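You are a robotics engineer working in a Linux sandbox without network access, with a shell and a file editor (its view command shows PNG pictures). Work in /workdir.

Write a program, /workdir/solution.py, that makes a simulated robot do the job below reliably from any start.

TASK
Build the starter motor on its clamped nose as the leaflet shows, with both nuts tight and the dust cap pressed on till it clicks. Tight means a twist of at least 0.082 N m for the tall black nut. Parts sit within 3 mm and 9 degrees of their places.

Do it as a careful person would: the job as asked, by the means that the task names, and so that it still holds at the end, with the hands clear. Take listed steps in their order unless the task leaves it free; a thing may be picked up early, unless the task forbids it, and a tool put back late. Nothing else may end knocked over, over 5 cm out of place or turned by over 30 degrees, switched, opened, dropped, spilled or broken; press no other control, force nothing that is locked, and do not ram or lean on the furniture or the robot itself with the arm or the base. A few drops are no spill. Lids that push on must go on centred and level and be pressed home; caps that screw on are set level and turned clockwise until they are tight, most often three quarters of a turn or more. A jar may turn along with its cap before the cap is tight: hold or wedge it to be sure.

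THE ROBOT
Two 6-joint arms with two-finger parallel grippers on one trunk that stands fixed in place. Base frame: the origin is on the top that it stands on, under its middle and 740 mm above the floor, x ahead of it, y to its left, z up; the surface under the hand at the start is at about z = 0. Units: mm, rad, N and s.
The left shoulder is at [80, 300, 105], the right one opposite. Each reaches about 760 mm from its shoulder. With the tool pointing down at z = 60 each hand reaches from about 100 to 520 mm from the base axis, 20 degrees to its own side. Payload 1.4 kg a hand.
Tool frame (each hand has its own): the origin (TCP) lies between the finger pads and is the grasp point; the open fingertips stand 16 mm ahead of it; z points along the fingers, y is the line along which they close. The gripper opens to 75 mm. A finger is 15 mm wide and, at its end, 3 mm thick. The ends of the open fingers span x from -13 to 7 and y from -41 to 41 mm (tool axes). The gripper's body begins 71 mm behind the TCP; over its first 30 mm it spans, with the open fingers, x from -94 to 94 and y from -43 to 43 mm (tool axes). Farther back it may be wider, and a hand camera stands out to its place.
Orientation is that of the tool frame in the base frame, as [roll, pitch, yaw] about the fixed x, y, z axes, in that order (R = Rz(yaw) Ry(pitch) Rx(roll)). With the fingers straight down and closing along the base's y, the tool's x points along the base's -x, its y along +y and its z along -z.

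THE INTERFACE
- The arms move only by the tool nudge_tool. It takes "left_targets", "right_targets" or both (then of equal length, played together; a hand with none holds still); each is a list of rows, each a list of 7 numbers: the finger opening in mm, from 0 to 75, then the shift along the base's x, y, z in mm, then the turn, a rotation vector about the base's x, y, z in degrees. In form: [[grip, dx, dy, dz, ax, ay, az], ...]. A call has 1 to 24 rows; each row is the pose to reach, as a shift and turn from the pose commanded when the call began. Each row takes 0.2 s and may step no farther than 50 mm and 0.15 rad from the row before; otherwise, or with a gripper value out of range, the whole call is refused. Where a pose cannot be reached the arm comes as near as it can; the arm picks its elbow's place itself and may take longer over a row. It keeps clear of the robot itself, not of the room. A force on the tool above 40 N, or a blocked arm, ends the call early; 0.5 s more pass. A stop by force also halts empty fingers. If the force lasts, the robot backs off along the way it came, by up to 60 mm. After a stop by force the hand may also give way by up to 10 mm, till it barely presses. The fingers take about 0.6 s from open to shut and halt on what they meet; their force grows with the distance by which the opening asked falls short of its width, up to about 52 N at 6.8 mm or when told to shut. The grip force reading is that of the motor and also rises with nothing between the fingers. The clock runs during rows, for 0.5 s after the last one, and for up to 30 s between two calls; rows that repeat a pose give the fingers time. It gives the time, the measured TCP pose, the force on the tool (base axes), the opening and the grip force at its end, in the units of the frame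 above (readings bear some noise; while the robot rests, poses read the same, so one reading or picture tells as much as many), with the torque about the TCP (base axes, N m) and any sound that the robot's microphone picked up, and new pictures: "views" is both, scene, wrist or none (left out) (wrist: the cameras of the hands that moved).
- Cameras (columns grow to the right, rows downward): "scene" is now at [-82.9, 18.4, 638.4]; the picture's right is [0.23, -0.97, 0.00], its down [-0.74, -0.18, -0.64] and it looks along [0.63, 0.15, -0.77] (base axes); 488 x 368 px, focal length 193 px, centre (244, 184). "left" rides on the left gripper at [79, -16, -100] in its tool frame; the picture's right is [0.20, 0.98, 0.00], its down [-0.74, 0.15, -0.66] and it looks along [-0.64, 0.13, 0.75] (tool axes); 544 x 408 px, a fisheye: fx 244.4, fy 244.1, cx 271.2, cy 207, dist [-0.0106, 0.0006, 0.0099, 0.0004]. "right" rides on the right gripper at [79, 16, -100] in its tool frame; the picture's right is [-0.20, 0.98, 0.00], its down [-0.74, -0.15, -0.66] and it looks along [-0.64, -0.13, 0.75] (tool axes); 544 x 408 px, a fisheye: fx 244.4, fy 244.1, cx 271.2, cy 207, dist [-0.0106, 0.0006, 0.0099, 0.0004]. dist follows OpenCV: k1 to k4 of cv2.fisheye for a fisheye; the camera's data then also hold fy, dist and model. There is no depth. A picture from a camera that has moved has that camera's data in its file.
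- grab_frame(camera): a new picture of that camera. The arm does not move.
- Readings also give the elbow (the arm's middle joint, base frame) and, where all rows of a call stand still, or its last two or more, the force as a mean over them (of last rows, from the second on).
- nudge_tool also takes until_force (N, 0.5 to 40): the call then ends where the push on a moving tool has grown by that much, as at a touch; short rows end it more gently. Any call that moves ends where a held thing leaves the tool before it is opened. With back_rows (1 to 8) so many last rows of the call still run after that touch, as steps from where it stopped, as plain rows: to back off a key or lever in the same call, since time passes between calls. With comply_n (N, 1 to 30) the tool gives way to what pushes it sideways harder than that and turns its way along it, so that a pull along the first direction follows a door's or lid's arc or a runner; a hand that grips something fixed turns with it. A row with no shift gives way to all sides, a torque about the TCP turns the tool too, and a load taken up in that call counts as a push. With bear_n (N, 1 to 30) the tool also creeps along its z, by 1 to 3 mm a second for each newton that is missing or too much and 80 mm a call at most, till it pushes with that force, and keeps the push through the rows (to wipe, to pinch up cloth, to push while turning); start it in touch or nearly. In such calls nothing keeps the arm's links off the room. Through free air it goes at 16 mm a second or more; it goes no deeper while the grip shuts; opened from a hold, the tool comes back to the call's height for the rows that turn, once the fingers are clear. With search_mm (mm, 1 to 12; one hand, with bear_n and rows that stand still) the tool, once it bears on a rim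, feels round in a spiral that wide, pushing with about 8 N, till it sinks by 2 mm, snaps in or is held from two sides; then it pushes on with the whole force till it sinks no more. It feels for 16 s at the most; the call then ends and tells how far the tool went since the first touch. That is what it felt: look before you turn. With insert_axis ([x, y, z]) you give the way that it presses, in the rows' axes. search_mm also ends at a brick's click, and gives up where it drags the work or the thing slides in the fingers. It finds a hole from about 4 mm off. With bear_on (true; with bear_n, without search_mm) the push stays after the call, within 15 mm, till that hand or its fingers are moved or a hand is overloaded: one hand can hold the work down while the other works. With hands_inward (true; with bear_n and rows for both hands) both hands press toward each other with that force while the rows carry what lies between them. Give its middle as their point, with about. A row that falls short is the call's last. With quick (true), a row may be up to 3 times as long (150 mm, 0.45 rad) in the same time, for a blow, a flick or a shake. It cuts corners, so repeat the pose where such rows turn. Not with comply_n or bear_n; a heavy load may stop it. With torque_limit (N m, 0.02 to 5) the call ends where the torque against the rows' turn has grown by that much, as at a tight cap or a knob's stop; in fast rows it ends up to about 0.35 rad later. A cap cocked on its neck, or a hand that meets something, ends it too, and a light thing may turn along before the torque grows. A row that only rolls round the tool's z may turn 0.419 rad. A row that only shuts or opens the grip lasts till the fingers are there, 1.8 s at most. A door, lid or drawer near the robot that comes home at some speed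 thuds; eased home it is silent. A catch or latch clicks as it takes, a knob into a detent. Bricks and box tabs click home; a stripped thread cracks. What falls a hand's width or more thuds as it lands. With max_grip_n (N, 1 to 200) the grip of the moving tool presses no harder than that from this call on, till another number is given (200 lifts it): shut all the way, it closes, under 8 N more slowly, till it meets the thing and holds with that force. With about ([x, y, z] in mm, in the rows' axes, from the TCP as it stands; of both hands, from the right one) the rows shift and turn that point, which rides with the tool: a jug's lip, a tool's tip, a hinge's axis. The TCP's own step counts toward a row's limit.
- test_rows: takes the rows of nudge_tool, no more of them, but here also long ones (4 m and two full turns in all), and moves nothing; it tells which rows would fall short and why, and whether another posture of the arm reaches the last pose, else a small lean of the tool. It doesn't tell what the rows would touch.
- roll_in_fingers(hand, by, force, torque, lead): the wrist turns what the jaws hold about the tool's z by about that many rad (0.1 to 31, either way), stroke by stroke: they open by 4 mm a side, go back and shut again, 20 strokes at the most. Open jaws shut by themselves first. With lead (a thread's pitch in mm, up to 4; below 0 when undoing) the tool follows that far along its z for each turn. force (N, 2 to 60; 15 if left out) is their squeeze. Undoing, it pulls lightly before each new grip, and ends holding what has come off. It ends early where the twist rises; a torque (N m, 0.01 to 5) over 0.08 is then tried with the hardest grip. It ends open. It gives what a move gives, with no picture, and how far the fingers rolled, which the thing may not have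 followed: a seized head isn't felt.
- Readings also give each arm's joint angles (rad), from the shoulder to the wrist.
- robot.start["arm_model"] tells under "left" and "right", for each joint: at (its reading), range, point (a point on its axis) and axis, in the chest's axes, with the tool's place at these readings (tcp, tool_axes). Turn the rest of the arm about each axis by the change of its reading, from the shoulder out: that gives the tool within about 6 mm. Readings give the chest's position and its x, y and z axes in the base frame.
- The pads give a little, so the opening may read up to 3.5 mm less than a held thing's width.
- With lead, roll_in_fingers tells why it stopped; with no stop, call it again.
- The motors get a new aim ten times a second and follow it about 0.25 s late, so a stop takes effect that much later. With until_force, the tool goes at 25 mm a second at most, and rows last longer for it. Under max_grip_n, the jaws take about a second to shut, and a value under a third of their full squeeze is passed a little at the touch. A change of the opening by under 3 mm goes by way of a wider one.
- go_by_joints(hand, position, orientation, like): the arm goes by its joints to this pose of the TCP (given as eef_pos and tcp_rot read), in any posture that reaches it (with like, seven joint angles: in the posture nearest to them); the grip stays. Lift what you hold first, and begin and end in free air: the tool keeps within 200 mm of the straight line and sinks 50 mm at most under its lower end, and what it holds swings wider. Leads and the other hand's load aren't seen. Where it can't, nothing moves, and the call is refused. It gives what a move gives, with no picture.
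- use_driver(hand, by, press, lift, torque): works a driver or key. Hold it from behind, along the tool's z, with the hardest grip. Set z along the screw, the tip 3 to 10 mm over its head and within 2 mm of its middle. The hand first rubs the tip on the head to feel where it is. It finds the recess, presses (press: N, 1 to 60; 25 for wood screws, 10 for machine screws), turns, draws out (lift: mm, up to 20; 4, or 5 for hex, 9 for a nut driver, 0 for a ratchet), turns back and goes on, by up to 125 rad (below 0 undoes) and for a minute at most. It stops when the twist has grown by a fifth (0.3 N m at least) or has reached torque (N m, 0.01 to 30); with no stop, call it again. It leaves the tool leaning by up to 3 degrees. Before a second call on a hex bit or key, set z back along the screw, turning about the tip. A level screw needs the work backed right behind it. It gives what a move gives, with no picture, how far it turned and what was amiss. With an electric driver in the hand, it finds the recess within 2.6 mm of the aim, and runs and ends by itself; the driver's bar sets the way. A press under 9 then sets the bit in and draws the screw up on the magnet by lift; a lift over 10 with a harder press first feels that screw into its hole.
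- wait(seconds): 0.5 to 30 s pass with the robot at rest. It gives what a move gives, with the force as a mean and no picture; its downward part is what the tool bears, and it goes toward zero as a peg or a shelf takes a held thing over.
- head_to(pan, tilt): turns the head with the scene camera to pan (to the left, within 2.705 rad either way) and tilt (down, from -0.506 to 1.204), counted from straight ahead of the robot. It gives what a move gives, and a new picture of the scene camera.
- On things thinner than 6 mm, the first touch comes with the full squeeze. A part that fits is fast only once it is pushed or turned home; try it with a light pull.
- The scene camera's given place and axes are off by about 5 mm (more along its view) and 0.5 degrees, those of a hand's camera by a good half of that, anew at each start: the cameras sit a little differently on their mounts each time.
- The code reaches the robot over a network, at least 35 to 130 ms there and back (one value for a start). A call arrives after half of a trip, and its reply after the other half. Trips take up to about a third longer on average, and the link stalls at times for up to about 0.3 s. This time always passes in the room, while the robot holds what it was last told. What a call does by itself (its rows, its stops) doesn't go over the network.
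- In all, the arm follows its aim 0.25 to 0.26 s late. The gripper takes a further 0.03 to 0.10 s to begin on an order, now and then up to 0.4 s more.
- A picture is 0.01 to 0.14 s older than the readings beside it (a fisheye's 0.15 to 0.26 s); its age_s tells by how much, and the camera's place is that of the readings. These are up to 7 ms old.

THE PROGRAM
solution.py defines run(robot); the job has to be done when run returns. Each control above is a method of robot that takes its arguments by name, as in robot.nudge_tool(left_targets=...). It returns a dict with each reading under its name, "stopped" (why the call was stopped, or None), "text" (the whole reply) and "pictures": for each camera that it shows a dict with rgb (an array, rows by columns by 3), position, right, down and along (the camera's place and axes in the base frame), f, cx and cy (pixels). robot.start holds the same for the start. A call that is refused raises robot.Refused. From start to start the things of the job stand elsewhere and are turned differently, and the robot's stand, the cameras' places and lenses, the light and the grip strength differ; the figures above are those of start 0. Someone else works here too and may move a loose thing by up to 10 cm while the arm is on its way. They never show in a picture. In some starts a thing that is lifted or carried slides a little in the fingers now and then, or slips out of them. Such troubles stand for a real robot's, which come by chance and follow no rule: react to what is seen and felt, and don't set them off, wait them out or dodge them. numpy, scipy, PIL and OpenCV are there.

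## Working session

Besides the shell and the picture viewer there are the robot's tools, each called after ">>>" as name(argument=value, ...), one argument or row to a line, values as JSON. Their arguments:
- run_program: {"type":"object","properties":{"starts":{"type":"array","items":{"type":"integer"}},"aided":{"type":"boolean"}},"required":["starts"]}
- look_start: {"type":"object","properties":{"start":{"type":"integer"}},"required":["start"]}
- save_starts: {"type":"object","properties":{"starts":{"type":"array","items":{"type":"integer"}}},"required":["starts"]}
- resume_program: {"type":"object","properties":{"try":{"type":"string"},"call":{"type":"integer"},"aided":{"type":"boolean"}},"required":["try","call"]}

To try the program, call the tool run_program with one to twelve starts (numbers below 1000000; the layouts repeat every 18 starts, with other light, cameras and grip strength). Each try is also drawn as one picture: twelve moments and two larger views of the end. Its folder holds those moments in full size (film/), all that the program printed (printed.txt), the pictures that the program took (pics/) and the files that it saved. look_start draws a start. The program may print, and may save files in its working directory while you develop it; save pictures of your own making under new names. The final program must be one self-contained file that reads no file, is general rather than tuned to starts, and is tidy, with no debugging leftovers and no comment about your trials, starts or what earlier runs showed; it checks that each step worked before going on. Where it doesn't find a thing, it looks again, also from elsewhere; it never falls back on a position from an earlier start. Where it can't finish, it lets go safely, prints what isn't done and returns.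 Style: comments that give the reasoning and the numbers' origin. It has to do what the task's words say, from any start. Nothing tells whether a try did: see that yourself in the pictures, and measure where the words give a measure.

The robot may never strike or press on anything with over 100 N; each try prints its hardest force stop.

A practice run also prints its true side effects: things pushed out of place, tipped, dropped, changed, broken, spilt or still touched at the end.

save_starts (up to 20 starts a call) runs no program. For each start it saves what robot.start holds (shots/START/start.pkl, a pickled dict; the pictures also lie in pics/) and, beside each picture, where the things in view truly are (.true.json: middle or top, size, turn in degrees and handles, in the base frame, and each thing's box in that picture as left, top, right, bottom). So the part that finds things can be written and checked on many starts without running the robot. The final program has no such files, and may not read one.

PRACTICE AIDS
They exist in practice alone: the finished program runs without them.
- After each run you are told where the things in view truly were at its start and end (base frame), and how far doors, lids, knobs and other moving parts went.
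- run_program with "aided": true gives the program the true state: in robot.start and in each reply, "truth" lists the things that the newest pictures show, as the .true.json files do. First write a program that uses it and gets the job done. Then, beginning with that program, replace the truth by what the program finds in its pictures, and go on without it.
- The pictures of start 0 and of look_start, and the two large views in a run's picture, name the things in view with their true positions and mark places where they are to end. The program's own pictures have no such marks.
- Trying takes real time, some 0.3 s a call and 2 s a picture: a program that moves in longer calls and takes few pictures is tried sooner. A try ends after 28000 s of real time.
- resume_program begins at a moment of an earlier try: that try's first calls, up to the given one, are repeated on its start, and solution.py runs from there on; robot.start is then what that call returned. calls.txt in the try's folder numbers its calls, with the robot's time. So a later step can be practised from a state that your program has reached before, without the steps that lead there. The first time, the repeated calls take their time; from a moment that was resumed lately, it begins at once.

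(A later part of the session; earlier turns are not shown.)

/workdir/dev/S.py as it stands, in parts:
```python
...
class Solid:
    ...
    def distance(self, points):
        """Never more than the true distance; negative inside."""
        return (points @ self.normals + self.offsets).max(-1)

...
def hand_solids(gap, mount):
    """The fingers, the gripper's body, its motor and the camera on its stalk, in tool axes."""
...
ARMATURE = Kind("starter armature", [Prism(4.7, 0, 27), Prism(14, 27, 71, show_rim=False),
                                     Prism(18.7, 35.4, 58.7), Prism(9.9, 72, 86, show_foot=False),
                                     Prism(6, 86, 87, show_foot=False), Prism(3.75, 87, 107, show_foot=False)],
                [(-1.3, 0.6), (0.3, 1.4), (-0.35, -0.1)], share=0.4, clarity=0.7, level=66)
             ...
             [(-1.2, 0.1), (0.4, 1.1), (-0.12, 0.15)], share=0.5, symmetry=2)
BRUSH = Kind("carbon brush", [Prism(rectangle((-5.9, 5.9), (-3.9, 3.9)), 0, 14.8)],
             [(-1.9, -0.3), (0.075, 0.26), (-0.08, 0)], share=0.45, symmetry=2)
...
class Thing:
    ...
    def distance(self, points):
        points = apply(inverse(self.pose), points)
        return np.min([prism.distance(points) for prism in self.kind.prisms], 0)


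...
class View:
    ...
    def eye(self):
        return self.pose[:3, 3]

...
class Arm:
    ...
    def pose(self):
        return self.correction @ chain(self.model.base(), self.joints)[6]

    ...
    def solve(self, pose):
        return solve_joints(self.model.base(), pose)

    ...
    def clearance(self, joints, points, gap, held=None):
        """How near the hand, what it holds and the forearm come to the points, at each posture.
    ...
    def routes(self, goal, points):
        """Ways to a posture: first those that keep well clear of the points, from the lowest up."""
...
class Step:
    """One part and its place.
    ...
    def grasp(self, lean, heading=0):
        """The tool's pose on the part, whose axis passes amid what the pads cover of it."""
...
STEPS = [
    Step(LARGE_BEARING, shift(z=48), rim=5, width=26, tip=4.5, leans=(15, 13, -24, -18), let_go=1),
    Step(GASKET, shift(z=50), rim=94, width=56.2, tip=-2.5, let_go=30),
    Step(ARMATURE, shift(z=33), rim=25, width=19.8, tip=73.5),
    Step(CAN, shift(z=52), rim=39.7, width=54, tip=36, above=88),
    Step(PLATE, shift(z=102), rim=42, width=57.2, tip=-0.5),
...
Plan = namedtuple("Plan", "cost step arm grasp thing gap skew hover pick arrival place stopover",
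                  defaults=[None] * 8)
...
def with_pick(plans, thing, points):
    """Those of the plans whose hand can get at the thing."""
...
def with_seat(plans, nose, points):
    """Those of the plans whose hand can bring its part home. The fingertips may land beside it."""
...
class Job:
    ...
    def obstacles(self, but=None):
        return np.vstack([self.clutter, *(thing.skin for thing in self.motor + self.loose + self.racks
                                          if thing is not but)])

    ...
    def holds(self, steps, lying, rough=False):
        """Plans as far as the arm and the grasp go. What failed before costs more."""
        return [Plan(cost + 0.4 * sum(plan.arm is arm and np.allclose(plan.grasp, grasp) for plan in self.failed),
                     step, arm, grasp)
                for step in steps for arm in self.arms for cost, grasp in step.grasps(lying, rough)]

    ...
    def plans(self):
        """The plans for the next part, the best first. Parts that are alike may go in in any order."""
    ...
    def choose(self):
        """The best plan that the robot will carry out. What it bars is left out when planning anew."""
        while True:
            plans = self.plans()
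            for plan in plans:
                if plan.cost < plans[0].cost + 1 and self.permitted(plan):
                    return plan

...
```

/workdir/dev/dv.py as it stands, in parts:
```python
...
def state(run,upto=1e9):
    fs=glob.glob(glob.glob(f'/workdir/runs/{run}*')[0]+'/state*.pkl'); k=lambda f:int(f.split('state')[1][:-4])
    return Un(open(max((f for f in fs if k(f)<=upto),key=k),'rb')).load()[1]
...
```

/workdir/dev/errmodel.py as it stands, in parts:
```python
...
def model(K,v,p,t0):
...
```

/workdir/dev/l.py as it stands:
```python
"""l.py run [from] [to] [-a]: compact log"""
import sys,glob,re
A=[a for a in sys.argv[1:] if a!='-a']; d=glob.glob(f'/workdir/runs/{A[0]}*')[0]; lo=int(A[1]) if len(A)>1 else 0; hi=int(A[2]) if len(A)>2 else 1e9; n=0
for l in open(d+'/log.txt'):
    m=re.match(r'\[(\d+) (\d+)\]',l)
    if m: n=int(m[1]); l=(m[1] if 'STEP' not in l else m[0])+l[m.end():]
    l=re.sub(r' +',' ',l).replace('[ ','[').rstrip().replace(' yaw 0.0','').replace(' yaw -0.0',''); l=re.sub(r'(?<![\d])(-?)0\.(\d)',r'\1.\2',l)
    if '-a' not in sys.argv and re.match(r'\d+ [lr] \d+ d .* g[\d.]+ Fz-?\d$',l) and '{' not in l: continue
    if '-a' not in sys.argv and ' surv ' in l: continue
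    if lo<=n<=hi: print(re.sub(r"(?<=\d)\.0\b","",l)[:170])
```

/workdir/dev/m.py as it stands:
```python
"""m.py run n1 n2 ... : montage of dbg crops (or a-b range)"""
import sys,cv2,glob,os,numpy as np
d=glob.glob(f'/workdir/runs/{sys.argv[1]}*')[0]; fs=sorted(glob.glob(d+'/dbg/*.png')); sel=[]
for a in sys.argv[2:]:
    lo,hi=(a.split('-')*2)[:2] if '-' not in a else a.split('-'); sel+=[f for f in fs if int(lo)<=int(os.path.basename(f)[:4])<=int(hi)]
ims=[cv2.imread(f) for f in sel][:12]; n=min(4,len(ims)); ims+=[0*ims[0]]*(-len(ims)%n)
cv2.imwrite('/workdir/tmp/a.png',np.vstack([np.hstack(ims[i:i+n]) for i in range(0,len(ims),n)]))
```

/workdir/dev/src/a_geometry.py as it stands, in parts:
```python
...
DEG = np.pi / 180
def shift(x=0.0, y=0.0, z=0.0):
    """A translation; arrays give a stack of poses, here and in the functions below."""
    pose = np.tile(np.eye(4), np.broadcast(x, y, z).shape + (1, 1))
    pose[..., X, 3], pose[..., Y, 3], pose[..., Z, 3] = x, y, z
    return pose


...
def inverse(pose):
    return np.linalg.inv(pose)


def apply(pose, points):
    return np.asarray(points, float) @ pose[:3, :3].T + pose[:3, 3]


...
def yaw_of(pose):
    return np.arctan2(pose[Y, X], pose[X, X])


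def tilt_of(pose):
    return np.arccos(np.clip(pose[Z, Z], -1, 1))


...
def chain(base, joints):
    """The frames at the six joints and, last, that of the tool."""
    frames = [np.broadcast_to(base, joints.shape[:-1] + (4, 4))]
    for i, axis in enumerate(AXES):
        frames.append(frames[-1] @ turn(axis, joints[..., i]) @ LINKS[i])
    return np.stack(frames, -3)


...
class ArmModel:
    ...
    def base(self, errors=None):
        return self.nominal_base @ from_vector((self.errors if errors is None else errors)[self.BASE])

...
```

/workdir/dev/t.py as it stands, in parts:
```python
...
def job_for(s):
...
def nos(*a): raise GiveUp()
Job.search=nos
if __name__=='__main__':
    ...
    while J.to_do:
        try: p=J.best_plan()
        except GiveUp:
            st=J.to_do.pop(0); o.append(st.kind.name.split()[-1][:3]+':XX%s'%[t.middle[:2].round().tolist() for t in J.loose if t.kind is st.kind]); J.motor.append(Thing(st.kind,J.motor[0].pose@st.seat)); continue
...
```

```bash
cd /workdir/dev; python l.py 036_start113 205 620 | grep -E "STEP|plan|like|SEAT|PRINT|peck|sink| load" | cut -c1-90 | sed 's/carbon brush//' | head -120
```

```text
209 load [2 .6 -.1] [-.0 .1 .3] s46
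218 peck m.4/41 [-.6 -.4 37.3]
221 sink m.8/43 [-.7 -.6 1.2]
224 SEAT ok s35
[224 278] STEP 5  cpu 46
228 plan 8 right cost .8 lean 18
231 like [227.5 -1.7 7.4] [-.9 .3 .0] -2 L56 s56 p88
236 load [.8 1 .1] [-.1 -.0 -1.2] s41
241 load [4.1 .1 3.1] [.0 -.1 -.0] s-1 [5.2 -2.5 13.4]
247 peck m.7/40 [3.5 .4 4.6]
258 peck m.6/38 [1.8 -.0 5.2]
260 peck m.1/39 [1.7 .0 5.1] rot[-1.2 -.1 .1]
271 peck m2.8/37 [2.7 -.4 16.5] rot[-2.9 -.2 .2]
280 peck m3.3/36 [5.5 -.6 14.7] rot[-2.7 -.1 .3]
290 peck m2.8/35 [7.9 -.4 13] rot[-3.2 .1 .1]
300 peck m2.2/34 [10.2 -.3 11.6] rot[-3.9 .1 .2]
310 peck m2.7/34 [9.8 -.4 10] rot[-2.7 -.0 -.1]
320 peck m1.5/36 [9.1 -.4 10.1] rot[-2.9 .1 -.0]
330 peck m1.6/37 [11 -.3 8.9] rot[-3 .0 .1]
330 PRINT Trying again: the  won't go in
334 load [-8.8 .6 -.3] [.2 8.6 .2] s41
[338 383] STEP 5  cpu 57
342 plan 7 left cost 1 lean 18
345 like [185.7 -80.9 7.4] [1.3 -.5 .0] -1 L56 s56 p68
350 load [.4 .5 .1] [.0 .0 .7] s45
357 peck m1.1/41 [1.2 -.3 1.8]
359 sink m.8/41 [.5 -.4 .3] rot[-1 .1 -.2]
362 SEAT ok s22
[362 412] STEP 6  cpu 59
366 plan 8 right cost 1.1 lean 25
369 like [266 -32.9 7.4] [-.9 -.2 .0] -5 L57 s57 p96
374 load [.6 .9 .0] [-.1 -.1 -2.2] s47
381 peck m.6/42 [.6 -.6 2]
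383 sink m.8/41 [.3 -.4 1.3]
386 SEAT ok s22
[386 438] STEP 7  cpu 61
388 plan 6 right cost 1.6 lean 25
393 like [401.2 -103 7.4] [-.8 1.5 .0] -4 L58 s58 p96
398 load [.6 1.1 .1] [-.1 .0 -1.4] s44
403 load [-.0 -.0 -.0] [.0 .0 .0] s17 [-1.3 -.5 12.7]
407 peck m.4/46 [-.6 .2 2]
409 sink m.4/45 [.2 .1 .3]
412 SEAT ok s29
[412 462] STEP 8  cpu 64
416 plan 5 left cost 1.7 lean 25
419 like [260.9 9.6 7.4] [-6.1 -5.4 .0] 0 L43 s43 p80
426 load [.4 1 .1] [.1 .0 .4] s17
437 peck m1.5/42 [3.8 .6 11.8] rot[-1.8 .1 .0]
441 load [-.0 -.1 -.0] [-.0 .0 -.0] s13 [-3.9 -.4 9.2]
445 peck m.3/42 [-2.9 -.5 3.9]
447 sink m.5/44 [-.2 -.2 2.3]
450 sink m.5/44 [-1.1 -.8 2.4]
453 sink m.5/43 [1.8 -1.3 2.5]
456 sink m1.4/43 [1.3 -.2 2.6]
459 sink m1/43 [.1 -.4 2.7]
462 sink m.4/46 [2.1 -.4 2.6]
473 peck m.6/44 [-2.4 -.1 2.7]
475 sink m1/43 [.0 .1 1.4]
478 SEAT ok s18
[478 525] STEP 9 red thrust washer cpu 68
480 plan 9 left cost .2 lean 25
485 like [254.9 -108.7 15] [2.1 -.9 .0] 0 L37 s37 p92
491 load [.4 .7 .0] [-.1 .3 .0] s56
500 peck m.3/36 [.2 .0 15.8]
502 sink m.4/37 [.4 -.0 10.8]
505 SEAT ok s34
[505 550] STEP 10 alloy end cover cpu 70
509 plan 10 right cost .3 lean 25
512 like [433.1 -185.1 13.2] [.4 -.7 .0] -1 L41 s41 p76
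520 load [.7 1 .6] [.0 -.2 .2] s42
528 peck m.7/44 [1 .6 20.2]
539 peck m.5/44 [.0 .6 18.4]
541 peck m.6/43 [.2 .8 17.9]
544 sink m1.3/46 [.4 1.9 12.3] rot[-2.3 -.2 -.7]
548 sink m.8/46 [.3 2 12.6] rot[-2 -.6 -.7]
552 sink m1.2/46 [.2 1.8 12.6] rot[-2.1 -1.2 -.9]
556 sink m.1/46 [.1 1.8 12.7] rot[-1.8 -2 -1]
560 sink m.3/45 [.0 1.8 12.6] rot[-2.1 -2 -1]
564 sink m.4/45 [.2 1.7 12.2] rot[-2.3 -3.1 -1.1]
569 load [1.9 .2 1.1] [.6 -9.3 1.1] s51 [-1.5 -1.6 25.1] rot[-8.9 -.6 .8]
575 peck m.3/45 [-.3 .7 18.4]
577 peck m.1/46 [-.1 1 17.7]
580 sink m1.8/42 [-.1 2 12.3]
584 sink m.3/43 [-.3 1.9 12.5]
588 sink m1.4/42 [-.2 1.8 12.7] rot[-.4 -1.1 -.9]
592 sink m.5/42 [-.5 1.7 12.4] rot[.0 -1.8 -1]
596 sink m.5/44 [-.4 1.4 12.1] rot[-.4 -1.8 -1.3]
600 sink m1/44 [-.3 1.6 12] rot[-.3 -3.1 -1.6]
605 load [2.1 .2 1] [-.2 -10 .6] s38 [.8 -4 25.1] rot[-9.5 .9 .7]
605 PRINT Trying again: a place is beyond the right arm
609 load [-.4 -.1 -.3] [-.1 2.3 1.5] s41
[613 670] STEP 10 alloy end cover cpu 83
615 plan 10 right cost .3 lean 32
620 like [245.2 14.2 13.2] [2.2 -.8 .0] -1 L48 s48 p79
```

```bash
cd /workdir/dev; rm -f ../tmp/a.png; python m.py 036_start113 236 239 241 419 426 429 431 437 445 473 478 505; python l.py 036_start113 620 1010 | grep -E "STEP|plan|SEAT|PRINT|sink" | cut -c1-70 | awk 'NR%4==0 || /STEP|SEAT|PRINT/' | head -30
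```

```text
648 sink m.7/48 [1.8 -.0 5.5] rot[-4.7 .4 .2]
672 sink m1.1/46 [1.5 .2 5.3]
688 sink m1.1/45 [1.1 -.3 5] rot[-4 1.9 -.2]
716 sink m.4/47 [2 -.2 5.1] rot[-5.7 1.8 .0]
742 sink m1.3/47 [.1 .5 7.5]
758 sink m.9/44 [.2 -.6 7.2] rot[-2.1 .7 -.4]
779 sink m.7/44 [.6 .0 4.8] rot[-3.1 .9 -.1]
832 sink m1.3/45 [-.2 -.2 6.7]
848 sink m.9/45 [-.4 -.1 6.5] rot[-1.4 .9 -.4]
848 PRINT Trying again: the alloy end cover won't go in
[856 914] STEP 10 alloy end cover cpu 101
881 sink m1.1/40 [.6 -.1 .4]
884 SEAT ok s41
[884 950] STEP 11 small blue bearing cpu 108
920 sink m.8/44 [-.8 .1 4.5]
923 SEAT ok s50
[923 993] STEP 12 steel stud washer cpu 113
950 sink m.3/45 [.2 -.2 8.4]
953 SEAT ok s18
[953 1028] STEP 13 steel stud washer cpu 117
980 sink m.6/41 [.3 .1 13.6]
1008 sink m.5/42 [.2 -.1 12.9]
```

View /workdir/tmp/a.png

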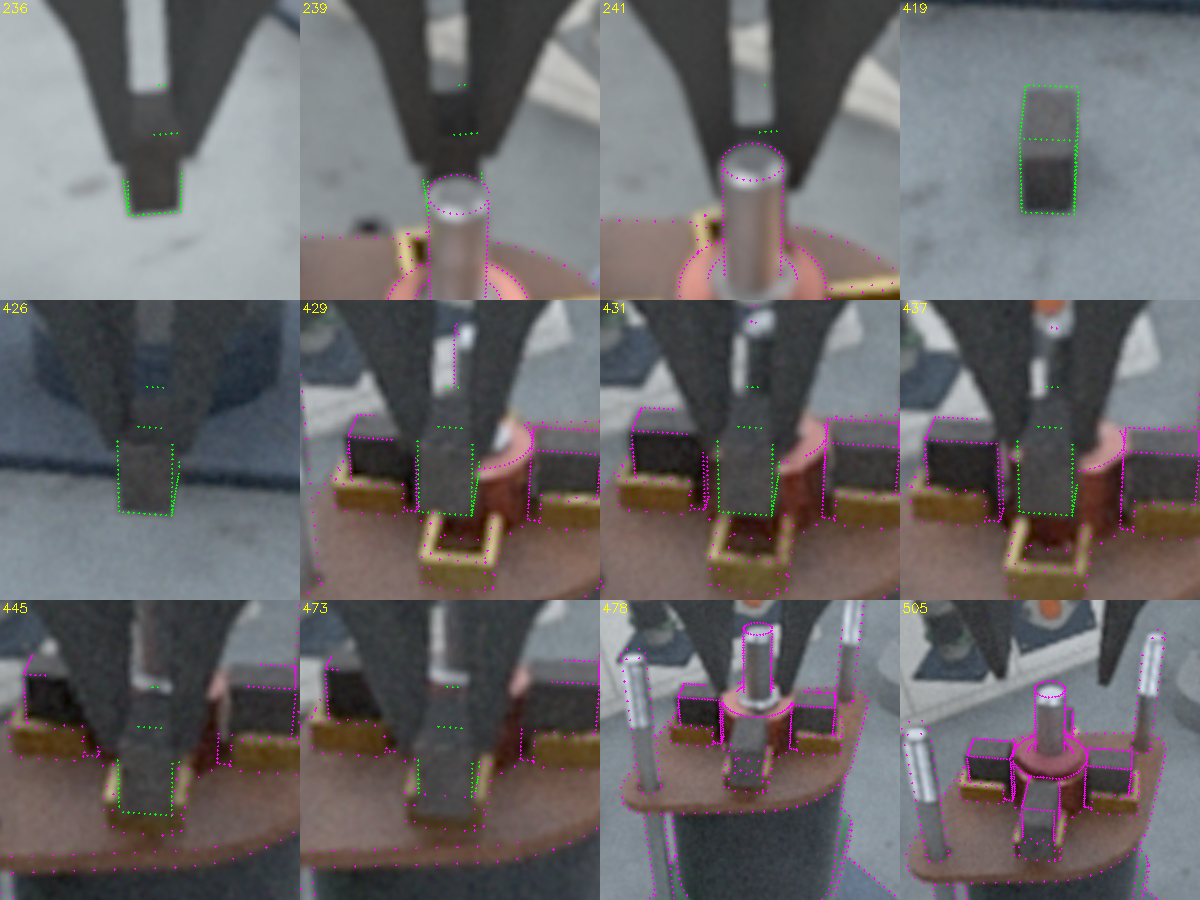

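```bash
cd /workdir/dev; python l.py 036_start113 953 1060 | grep -vE "line_up" | cut -c1-70 | head -32; echo; python l.py 036_start110 165 275 | grep -vE "line_up" | cut -c1-100|head -50; echo;  python l.py 036_start110 345 380 | cut -c1-150
```

```text
953 g m.6/42
953 SEAT ok s18
[953 1028] STEP 13 steel stud washer cpu 117
955 plan 13 left cost .2 lean 25
958 like [275.6 -194.3 15] [2.2 -1.3 .0] 0 L33 s33 p27
967 load [1.9 1.5 .5] [.1 -.4 -.0] s42
978 peck m.2/40 [-.1 .0 13.8]
980 sink m.6/41 [.3 .1 13.6]
982 l 3 d [-.1 -.0 -4.5] 0 g15.3 Fz11
983 sink m.7/41 [-.4 -.2 13.8] rot[-1.3 -.0 -.0]
992 peck m.8/42 [-.1 -.7 13.8]
993 l 3 d [-.0 1.1 -2.7] 0 g15.3 Fz10
994 sink m.6/43 [.7 -.6 13.4]
997 sink m.8/40 [-.5 .2 13.6]
1002 load [.0 -.0 .0] [.0 -.0 .0] s33 [-2.9 .4 17.7]
1006 peck m.4/42 [-1 -.3 13.5]
1008 sink m.5/42 [.2 -.1 12.9]
1011 sink m.4/41 [-1.5 -.5 13]
1013 l 4 d [-.1 -.1 -8.1] 0 {'until_force': 9} g15.3 Fz-2 TOUCH 3 stop
1015 sink m1/40 [1.3 .0 12.9] rot[-1.1 -.4 .0]
1018 sink m1.4/41 [-.5 -.5 13] rot[-1 -.3 .0]
1021 sink m1.5/39 [-1.4 -.8 13]
1023 l 3 d [-.1 -.1 -5] 0 g15.3 Fz10
1024 sink m.9/42 [1.7 -.1 13] rot[-1.1 -.3 -.0]
1031 peck m.7/41 [.2 -.8 13]
1033 sink m.5/42 [-.2 -.8 13.3]
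1035 l 4 d [-.0 -.1 -5.5] 0 g15.3 Fz10
1036 sink m.7/42 [-.7 -1 13.4]
1039 sink m.9/42 [1 -.5 13.4]
1042 sink m.3/41 [.4 .2 13.4]
1045 sink m.8/40 [-.1 -.5 13.4]
1048 sink m1.3/41 [2.7 .1 9.1]

173 peck m1.1/45 [5.7 -2.2 25.4] rot[-1.2 .3 -.0]
178 load [-7.4 1.7 .8] [1.2 5 .0] s37 [-10.6 3.8 31.3] rot[5.1 -1.4 .0]
184 peck m1.2/48 [3.6 1.1 25.9] rot[-1 .2 .0]
189 load [-3.8 .4 1.5] [.3 .1 -.0] s37 [-5.4 2.9 31.3]
195 peck m1/47 [5.4 -.6 26.3] rot[-1.1 .2 .0]
206 peck m1.3/46 [4.3 .8 25.5] rot[-1 .1 -.0]
217 peck m.1/42 [-3.4 -.3 21.5]
218 l 7 d [3.3 -.2 -19.8] 0 {'until_force': 9} g19.2 Fz7
220 sink m2.5/38 [17.3 -1 12.1] rot[-5.8 .8 .0]
225 load [1.7 -1 -.9] [-.5 .2 .0] s13 [1.6 -.2 28.4]
231 peck m.3/36 [-1.7 .2 20.3]
232 l 7 d [-.4 -.7 -20] 0 {'until_force': 9} g19.2 Fz-2
234 sink m.8/42 [-1.6 -.2 -1.9]
237 g m.7/34
239 g m1.6/30
241 g m1.2/33
241 SEAT None s9
241 PRINT Trying again: the starter armature isn't home
[241 277] STEP 2 starter armature cpu 54
266 find starter armature 7 [173 123 19]L
269 BARRED left [140.8 131.8 27.9]
270 BARRED left [141.9 131.5 28.8]
271 BARRED right [141.2 129 28.4]
273 plan 2 left cost 1.7 lean 57

347 line_up m2.1/46 [.5 -.4 57.4]
349 line_up m.9/46 [-1 -2.5 46.5]
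351 line_up m.6/48 [-1 -1.2 46.3]
353 line_up m.3/46 [-.2 .8 45.6]
355 peck m.3/43 [-.6 .0 37.1]
356 l 10 d [.0 -.5 -36.7] 0 {'until_force': 9} g55.4 Fz-3 TOUCH 5 stopped in row 5 (left hand):the force on the tool changed by as much as was asked; 
358 sink m.4/45 [-.5 -.1 21.4]
360 l 7 d [-.2 -.3 -22.4] 0 {'until_force': 9} g55.4 Fz6
362 sink m.7/43 [-.8 -.9 1.1]
365 g m.5/39
365 SEAT ok s27
[365 442] STEP 5 carbon brush cpu 71
367 plan 7 left cost 1.3 lean 18
371 l 12 d [-13 -257.3 -109.1] 58 g24.6 Fz2 stopped in row 6 (left hand): the force on the tool passed its limit at 48 N (the readings are from after 
371 PRINT Trying again: stopped in row 6 (left hand): the force on the tool passed its limit at 48 N
[371 448] STEP 5 carbon brush cpu 73
373 plan 7 left cost 1.4 lean 25
378 like [308.4 303.3 7.4] [-1 -1 .0] 3 L45 s45 p92
```

```bash
cd /workdir/dev; python l.py 036_start110 140 172 | cut -c1-100|tail -14; rm -f ../tmp/a.png; python m.py 036_start110 150-162 173 178 189 217 220 225 234 237
```

```text
141 plan 2 left cost .2 lean 25
146 like [263.4 277.1 53.5] [-.7 .7 .0] 0 L44 s44 p68
151 load [.3 -.6 .1] [-.5 -.0 .0] s38
154 line_up m1.6/49 [-3.7 1.4 35.5]
156 line_up m.5/48 [-1.3 -.1 30.6]
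158 line_up m.3/47 [-1 -.2 29.6]
160 line_up m1.2/48 [-.0 1 27.5]
162 peck m1/48 [5.3 -.3 25.8] rot[-1.2 .2 .0]
165 line_up m.7/47 [.1 .3 37.5]
167 line_up m.2/48 [-2 1 29.4]
169 line_up m.0/48 [-2.1 1.1 29.3]
171 line_up m1.3/48 [-2.5 -1.6 28.9]
```

View /workdir/tmp/a.png

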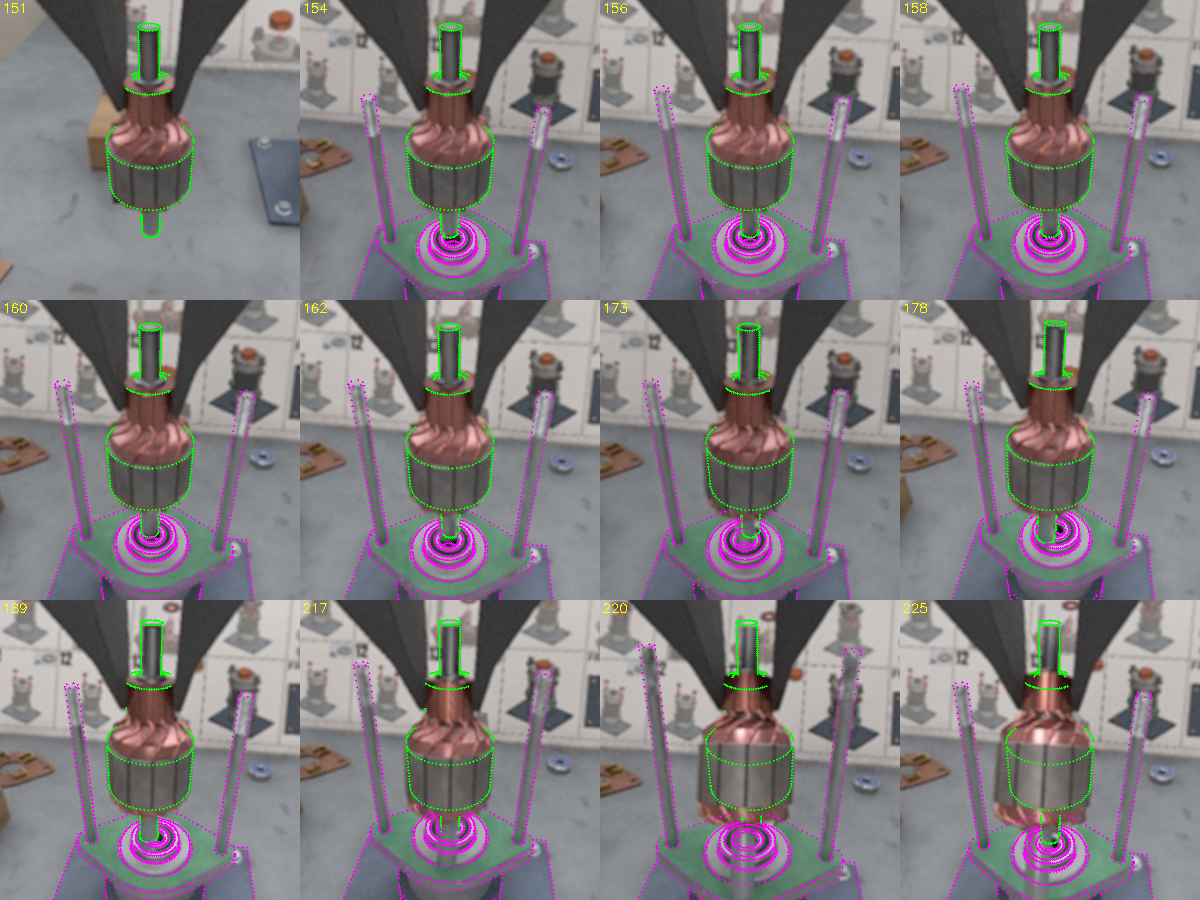

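```bash
cd /workdir/dev; export OMP_NUM_THREADS=1; python l.py 036_start110 362 378 -a | cut -c1-100; cat > t2.py <<'EOF'
from dv import *
J=state('036_start110',365); Job.permitted=lambda s,p:True
p=J.choose(); arm=p.arm; arm.grip=p.gap; arm.correction=np.eye(4); pts=J.obstacles()
path=next(arm.routes(arm.solve(p.hover),pts)); print(len(path),arm.pose[:3,3],arm.gap,J.motor[0].pose[:2,3])
for j in np.linspace(arm.joints,path[-1],21)[:14]:
    F=chain(arm.model.base(),j); loc=apply(inverse(F[6]),pts)
    print(F[6,:3,3],arm.clearance(j[None],pts,61),arm.clearance(j[None],pts,24),np.array([s.distance(loc).min() for s in hand_solids(24,arm.model.nominal_mount)]),F[3,2,3].round(),F[4,2,3].round())
K=state('036_start110',371); print(K.arms[0].pose[:3,3],K.arms[0].reply['text'][:420])
EOF
python t2.py
sed -i 's/J.best_plan()/J.plans()[0]/; s/except GiveUp:/except (GiveUp,Trouble):/; s/^Job.search=nos/Job.search=nos; Job.permitted=lambda s,p:True/' t.py
cat > t3.py <<'EOF'
from t import *
for s in range(12):
    J=job_for(s); o=[]
    for st in STEPS[:2]: J.motor.append(Thing(st.kind,J.motor[0].pose@st.seat)); J.loose=[t for t in J.loose if t.kind is not st.kind]
    L=list(J.loose)
    for tip,lg in((42,0),(42,8),(46,8)):
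        J.loose=list(L); J.to_do=[Step(ARMATURE, shift(z=33), rim=25, width=37.4, tip=tip,let_go=lg)]
        try: p=J.plans()[0]; o.append('%s %.1f/%.0f h%.0f'%(p.arm.side[0],p.cost,180-tilt_of(p.arrival)/DEG,yaw_of(p.arrival)/DEG%360-180)+'R'*bool(p.stopover))
        except (Trouble,GiveUp): o.append('XX')
    print(s,*o,sep=' | ')
EOF
python t3.py
```

```text
362 sink m.7/43 [-.8 -.9 1.1]
363 l 2 d [.0 .0 .0] 0 g61.4 Fz1
364 l 4 d [.0 .0 16] 0 g61.4 Fz-1
365 g m.5/39
365 SEAT ok s27
[365 442] STEP 5 carbon brush cpu 71
367 plan 7 left cost 1.3 lean 18
369 l 4 d [.6 -.0 39.9] 0 g61.4 Fz-3
371 l 12 d [-13 -257.3 -109.1] 58 g24.6 Fz2 stopped in row 6 (left hand): the force on the tool pass
371 PRINT Trying again: stopped in row 6 (left hand): the force on the tool passed its limit at 48 N
[371 448] STEP 5 carbon brush cpu 73
373 plan 7 left cost 1.4 lean 25
375 l 9 d [.1 .4 18.1] 0 g24.6 Fz1
377 l 17 d [-34.4 201.5 -111.1] 71 g24.6 Fz2
378 like [308.4 303.3 7.4] [-1 -1 .0] 3 L45 s45 p92
13 [344.6 148.2 129.8] 61.4 [343.4 145.9]
[344.6 148.2 129.8] [5.8] [0.9] [ 3.6  0.9 38.7 61.7 76.2] 371.0 299.0
[348.6 139.8 128.7] [5.6] [-0.4] [ 1.1 -0.4 34.8 57.8 70.8] 371.0 299.0
[352.4 130.9 127.4] [3.4] [-1.1] [ 0.7 -1.1 32.6 53.7 65.1] 370.0 298.0
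[355.8 121.5 125.9] [4.6] [-4.0] [ 4.3 -4.0 40.5 55.4 59.2] 369.0 297.0
[358.9 111.5 124.1] [8.2] [-5.4] [ 8.7 -5.4 38.1 61.1 53.1] 367.0 295.0
[361.7 101.0 122.0] [10.5] [-3.2] [13.0 -3.2 33.7 55.9 46.8] 365.0 293.0
[364.0  90.0 119.7] [14.9] [6.9] [18.0  6.9 35.7 53.4 40.5] 363.0 291.0
[366.0  78.5 117.0] [19.0] [17.8] [19.5 17.8 29.7 52.7 34.0] 361.0 289.0
[367.6  66.6 114.1] [26.4] [26.4] [28.6 28.6 27.4 46.8 31.8] 358.0 286.0
[368.7  54.3 110.8] [34.4] [34.4] [39.1 39.1 37.9 52.6 39.4] 354.0 283.0
[369.4  41.6 107.3] [30.3] [30.3] [49.0 49.0 47.9 65.2 35.3] 351.0 279.0
[369.6  28.5 103.4] [30.7] [30.7] [58.1 58.1 57.1 77.7 35.7] 347.0 275.0
[369.3  15.1  99.3] [35.2] [35.2] [55.7 55.7 65.3 90.0 40.2] 343.0 271.0
[368.5   1.5  94.8] [49.3] [49.3] [ 51.4  51.4  72.1 101.7  54.3] 338.0 267.0
[352.0 114.8 151.9] t: 448.5
left_eef_pos: [348.7, 93.1, 156.1]
left_tcp_rot: [3.077, 0.121, 2.044]
left_wrist_force: [1.3, -1.8, 2.2]
left_wrist_torque: [0.1, 0.0, -0.02]
left_finger_gap: 24.6
left_grasp_force: 0.0
left_joint angles: [0.675, 0.365, 0.0, 1.255, 1.386, 1.581, -0.419]
left_elbow: [149.0, 228.0, 352.2]
right_eef_pos: [200.8, -352.6, 280.2]
right_tcp_rot: [-3.115, 0.787, 2.827]
right_wrist_force: [0.4, 0.6, 0.8]
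right_wrist
0 | l 0.6/32 h-75 | l 0.3/32 h-75 | l 0.3/32 h-75
1 | l 0.4/25 h-77 | l 0.1/25 h-92 | l 0.1/25 h-92
2 | l 0.5/25 h-72 | l 0.2/25 h-72 | l 0.2/25 h-72
3 | r 0.4/25 h74 | r 0.1/25 h74 | r 0.1/25 h74
4 | r 0.4/25 h75 | r 0.1/25 h75 | r 0.1/25 h75
5 | r 0.4/25 h74 | r 0.1/25 h74 | r 0.1/25 h74
6 | r 0.4/25 h73 | r 0.1/25 h88 | r 0.1/25 h73
7 | l 0.6/25 h-73 | l 0.4/25 h-73 | l 0.4/32 h-73
8 | l 0.6/25 h73 | l 0.4/25 h73 | l 0.4/25 h73
9 | XX | XX | XX
10 | l 0.4/25 h-75 | l 0.2/25 h-75 | l 0.2/25 h-75
11 | r 0.4/25 h75 | r 0.1/25 h75 | r 0.1/25 h75
```

```bash
cd /workdir/dev; export OMP_NUM_THREADS=1; python l.py 036_start115 400 510 | grep -vE "line_up| g m" | cut -c1-90; python l.py 036_start118 545 572 -a | cut -c1-80; cat > t3.py <<'EOF'
from t import *
J=job_for(9)
for st in STEPS[:2]: J.motor.append(Thing(st.kind,J.motor[0].pose@st.seat)); J.loose=[t for t in J.loose if t.kind is not st.kind]
t=[t for t in J.loose if t.kind is ARMATURE][0]; pts=J.obstacles(t)
for tip,lg in((42,8),(46,8),(46,14)):
    st=Step(ARMATURE, shift(z=33), rim=25, width=37.4, tip=tip,let_go=lg)
    H=with_seat([Plan(0,st,a,st.grasp(l)) for a in J.arms for l in (50,57,65,75)],J.motor[0],pts); print([(p.arm.side[0],round(float(p.cost),1),round(180-tilt_of(p.place)/DEG),round(yaw_of(p.arrival)/DEG%360-180)) for p in H],len(with_pick(J.holds([st],True,True),t,pts)))
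EOF
python t3.py
```

```text
401 like [407.2 24.6 7.4] [-.6 -.7 .0] 1 L54 s54 p92
406 load [-.5 -.3 -.1] [-.0 .1 .4] s21
[414 479] STEP 8 carbon brush cpu 70
418 plan 6 right cost 1.7 lean 25
422 like [263.7 84.4 7.4] [2.7 3.4 .0] 19 L53 s53 p96
422 PRINT Trying again: the carbon brush has turned
[422 492] STEP 8 carbon brush cpu 71
424 plan 6 right cost 1.8 lean 32
429 like [261.8 85.9 7.4] [-1.9 1.5 .0] 1 L56 s56 p96
438 load [1.1 .1 .3] [.1 .1 -.8] s32
447 peck m.6/47 [.0 -.1 2.3]
449 sink m.4/48 [.3 -.1 -.3]
453 SEAT ok s28
[453 523] STEP 9 red thrust washer cpu 72
457 plan 9 left cost .2 lean 25
461 like [263.5 -141.2 15] [1.5 -4.5 .0] 0 L35 s35 p91
467 load [.3 1.2 -.0] [.0 .4 -.0] s51
476 peck m1/39 [1.6 -.7 17.6]
477 l 5 d [1.4 -.1 -10.1] 1 {'until_force': 9} g16.3 Fz-2 TOUCH 4 stopped in row 4 (left h
479 sink m1.1/35 [-.3 .1 13] rot[-1.3 -.0 .0]
482 sink m.7/38 [-.5 .5 8.6] rot[-1.3 -.2 .0]
485 SEAT ok s24
[485 561] STEP 10 alloy end cover cpu 75
487 plan 10 left cost .4 lean 25
492 like [427.8 -115.3 13.2] [.9 -6.5 .0] -1 L27 s27 p34
495 PRINT Trying again: a place is beyond the left arm
498 load [.0 .4 1.3] [-.1 -1.3 .7] s50
[502 585] STEP 10 alloy end cover cpu 79
506 plan 10 right cost .5 lean 25
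509 like [241.8 27.9 13.2] [-1.2 .9 .0] 0 L50 s50 p66
545 g m.5/46
545 SEAT ok s18
[545 591] STEP 13 steel stud washer cpu 77
547 plan 12 right cost .4 lean 25
549 r 13 d [64.6 -155.9 -105.3] 44 g29.1 Fz0
550 like [417.9 -167.8 15] [-.3 -.5 .0] 0 L42 s42 p18
551 r 4 d [.3 .3 -20.2] 0 g29.1 Fz2
552 r 3 d [-.1 -.3 -10.8] 0 g29.1 Fz2
553 r 2 d [.0 .0 .0] 0 g7.2 Fz8
554 r 2 d [.0 .0 .0] 0 g28.5 Fz2
555 r 5 d [-.0 .1 29.8] 0 g28.5 Fz0
555 PRINT Trying again: the fingers missed the steel stud washer
[555 602] STEP 13 steel stud washer cpu 78
557 plan 12 right cost .4 lean 32
559 r 9 d [1.3 -3.8 .8] 45 g28.5 Fz1
560 like [419.5 -169.3 15] [1.6 -1.4 .0] 0 L40 s40 p9
561 r 4 d [1.6 -1 -19.7] 0 g28.5 Fz2
562 r 3 d [.4 -.2 -10.4] 0 g28.5 Fz2
563 r 2 d [.0 .0 .0] 0 g15.2 Fz1
564 r 5 d [.6 -.2 30] 0 g15.2 Fz-3
565 load [.2 -.7 .0] [-.0 .4 .0] s52
567 r 15 d [-65.9 229.9 113.1] 1 g15.2 Fz3
568 line_up m1.3/47 [-.6 -.5 27.1]
569 r 3 d [-.1 .5 -7.6] 1 g15.2 Fz2
570 line_up m.9/47 [.1 -.6 19.8]
571 r 4 d [-.7 .4 -7.8] 0 g15.2 Fz1
572 peck m.7/43 [-.6 .2 12.7]Traceback (most recent call last):
  File "/workdir/dev/t3.py", line 4, in <module>
    t=[t for t in J.loose if t.kind is ARMATURE][0]; pts=J.obstacles(t)
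      ~~~~~~~~~~~~~~~~~~~~~~~~~~~~~~~~~~~~~~~~~~^^^
IndexError: list index out of range
```

```bash
cd /workdir/dev; export OMP_NUM_THREADS=1; sed -i "s/^J=job_for(9)/J=state('035_start27',84)/" t3.py; python t3.py; cat > t4.py <<'EOF'
from dv import *
import re
# rests check on hover pictures
for run in ('036_start113','036_start115','036_start110','036_start118'):
    d=glob.glob(f'/workdir/runs/{run}*')[0]; print(sorted(glob.glob(d+'/pics/*'))[:3],len(glob.glob(d+'/pics/*')),open(d+'/calls.txt').read().count('grab')); break
EOF
python t4.py
```

```text
[('r', 0.1, 50, 75), ('r', 0.1, 57, 75), ('r', 0.2, 65, 75), ('l', 0.2, 50, -75), ('l', 0.2, 57, -75), ('l', 0.2, 65, -75), ('l', 0.2, 75, -75), ('r', 0.3, 75, 90)] 5
[('r', 0.1, 50, 75), ('r', 0.1, 57, 75), ('r', 0.2, 65, 75), ('l', 0.2, 50, -75), ('l', 0.2, 57, -75), ('l', 0.2, 65, -75), ('l', 0.2, 75, -75), ('r', 0.2, 75, 90)] 3
[('r', 0.1, 50, 75), ('r', 0.1, 57, 75), ('r', 0.2, 65, 75), ('l', 0.2, 50, -75), ('r', 0.2, 75, 75), ('l', 0.2, 57, -75), ('l', 0.2, 65, -75), ('l', 0.2, 75, -75)] 3
['/workdir/runs/036_start113/pics/000_left.json', '/workdir/runs/036_start113/pics/000_left.png', '/workdir/runs/036_start113/pics/000_right.json'] 828 411
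```

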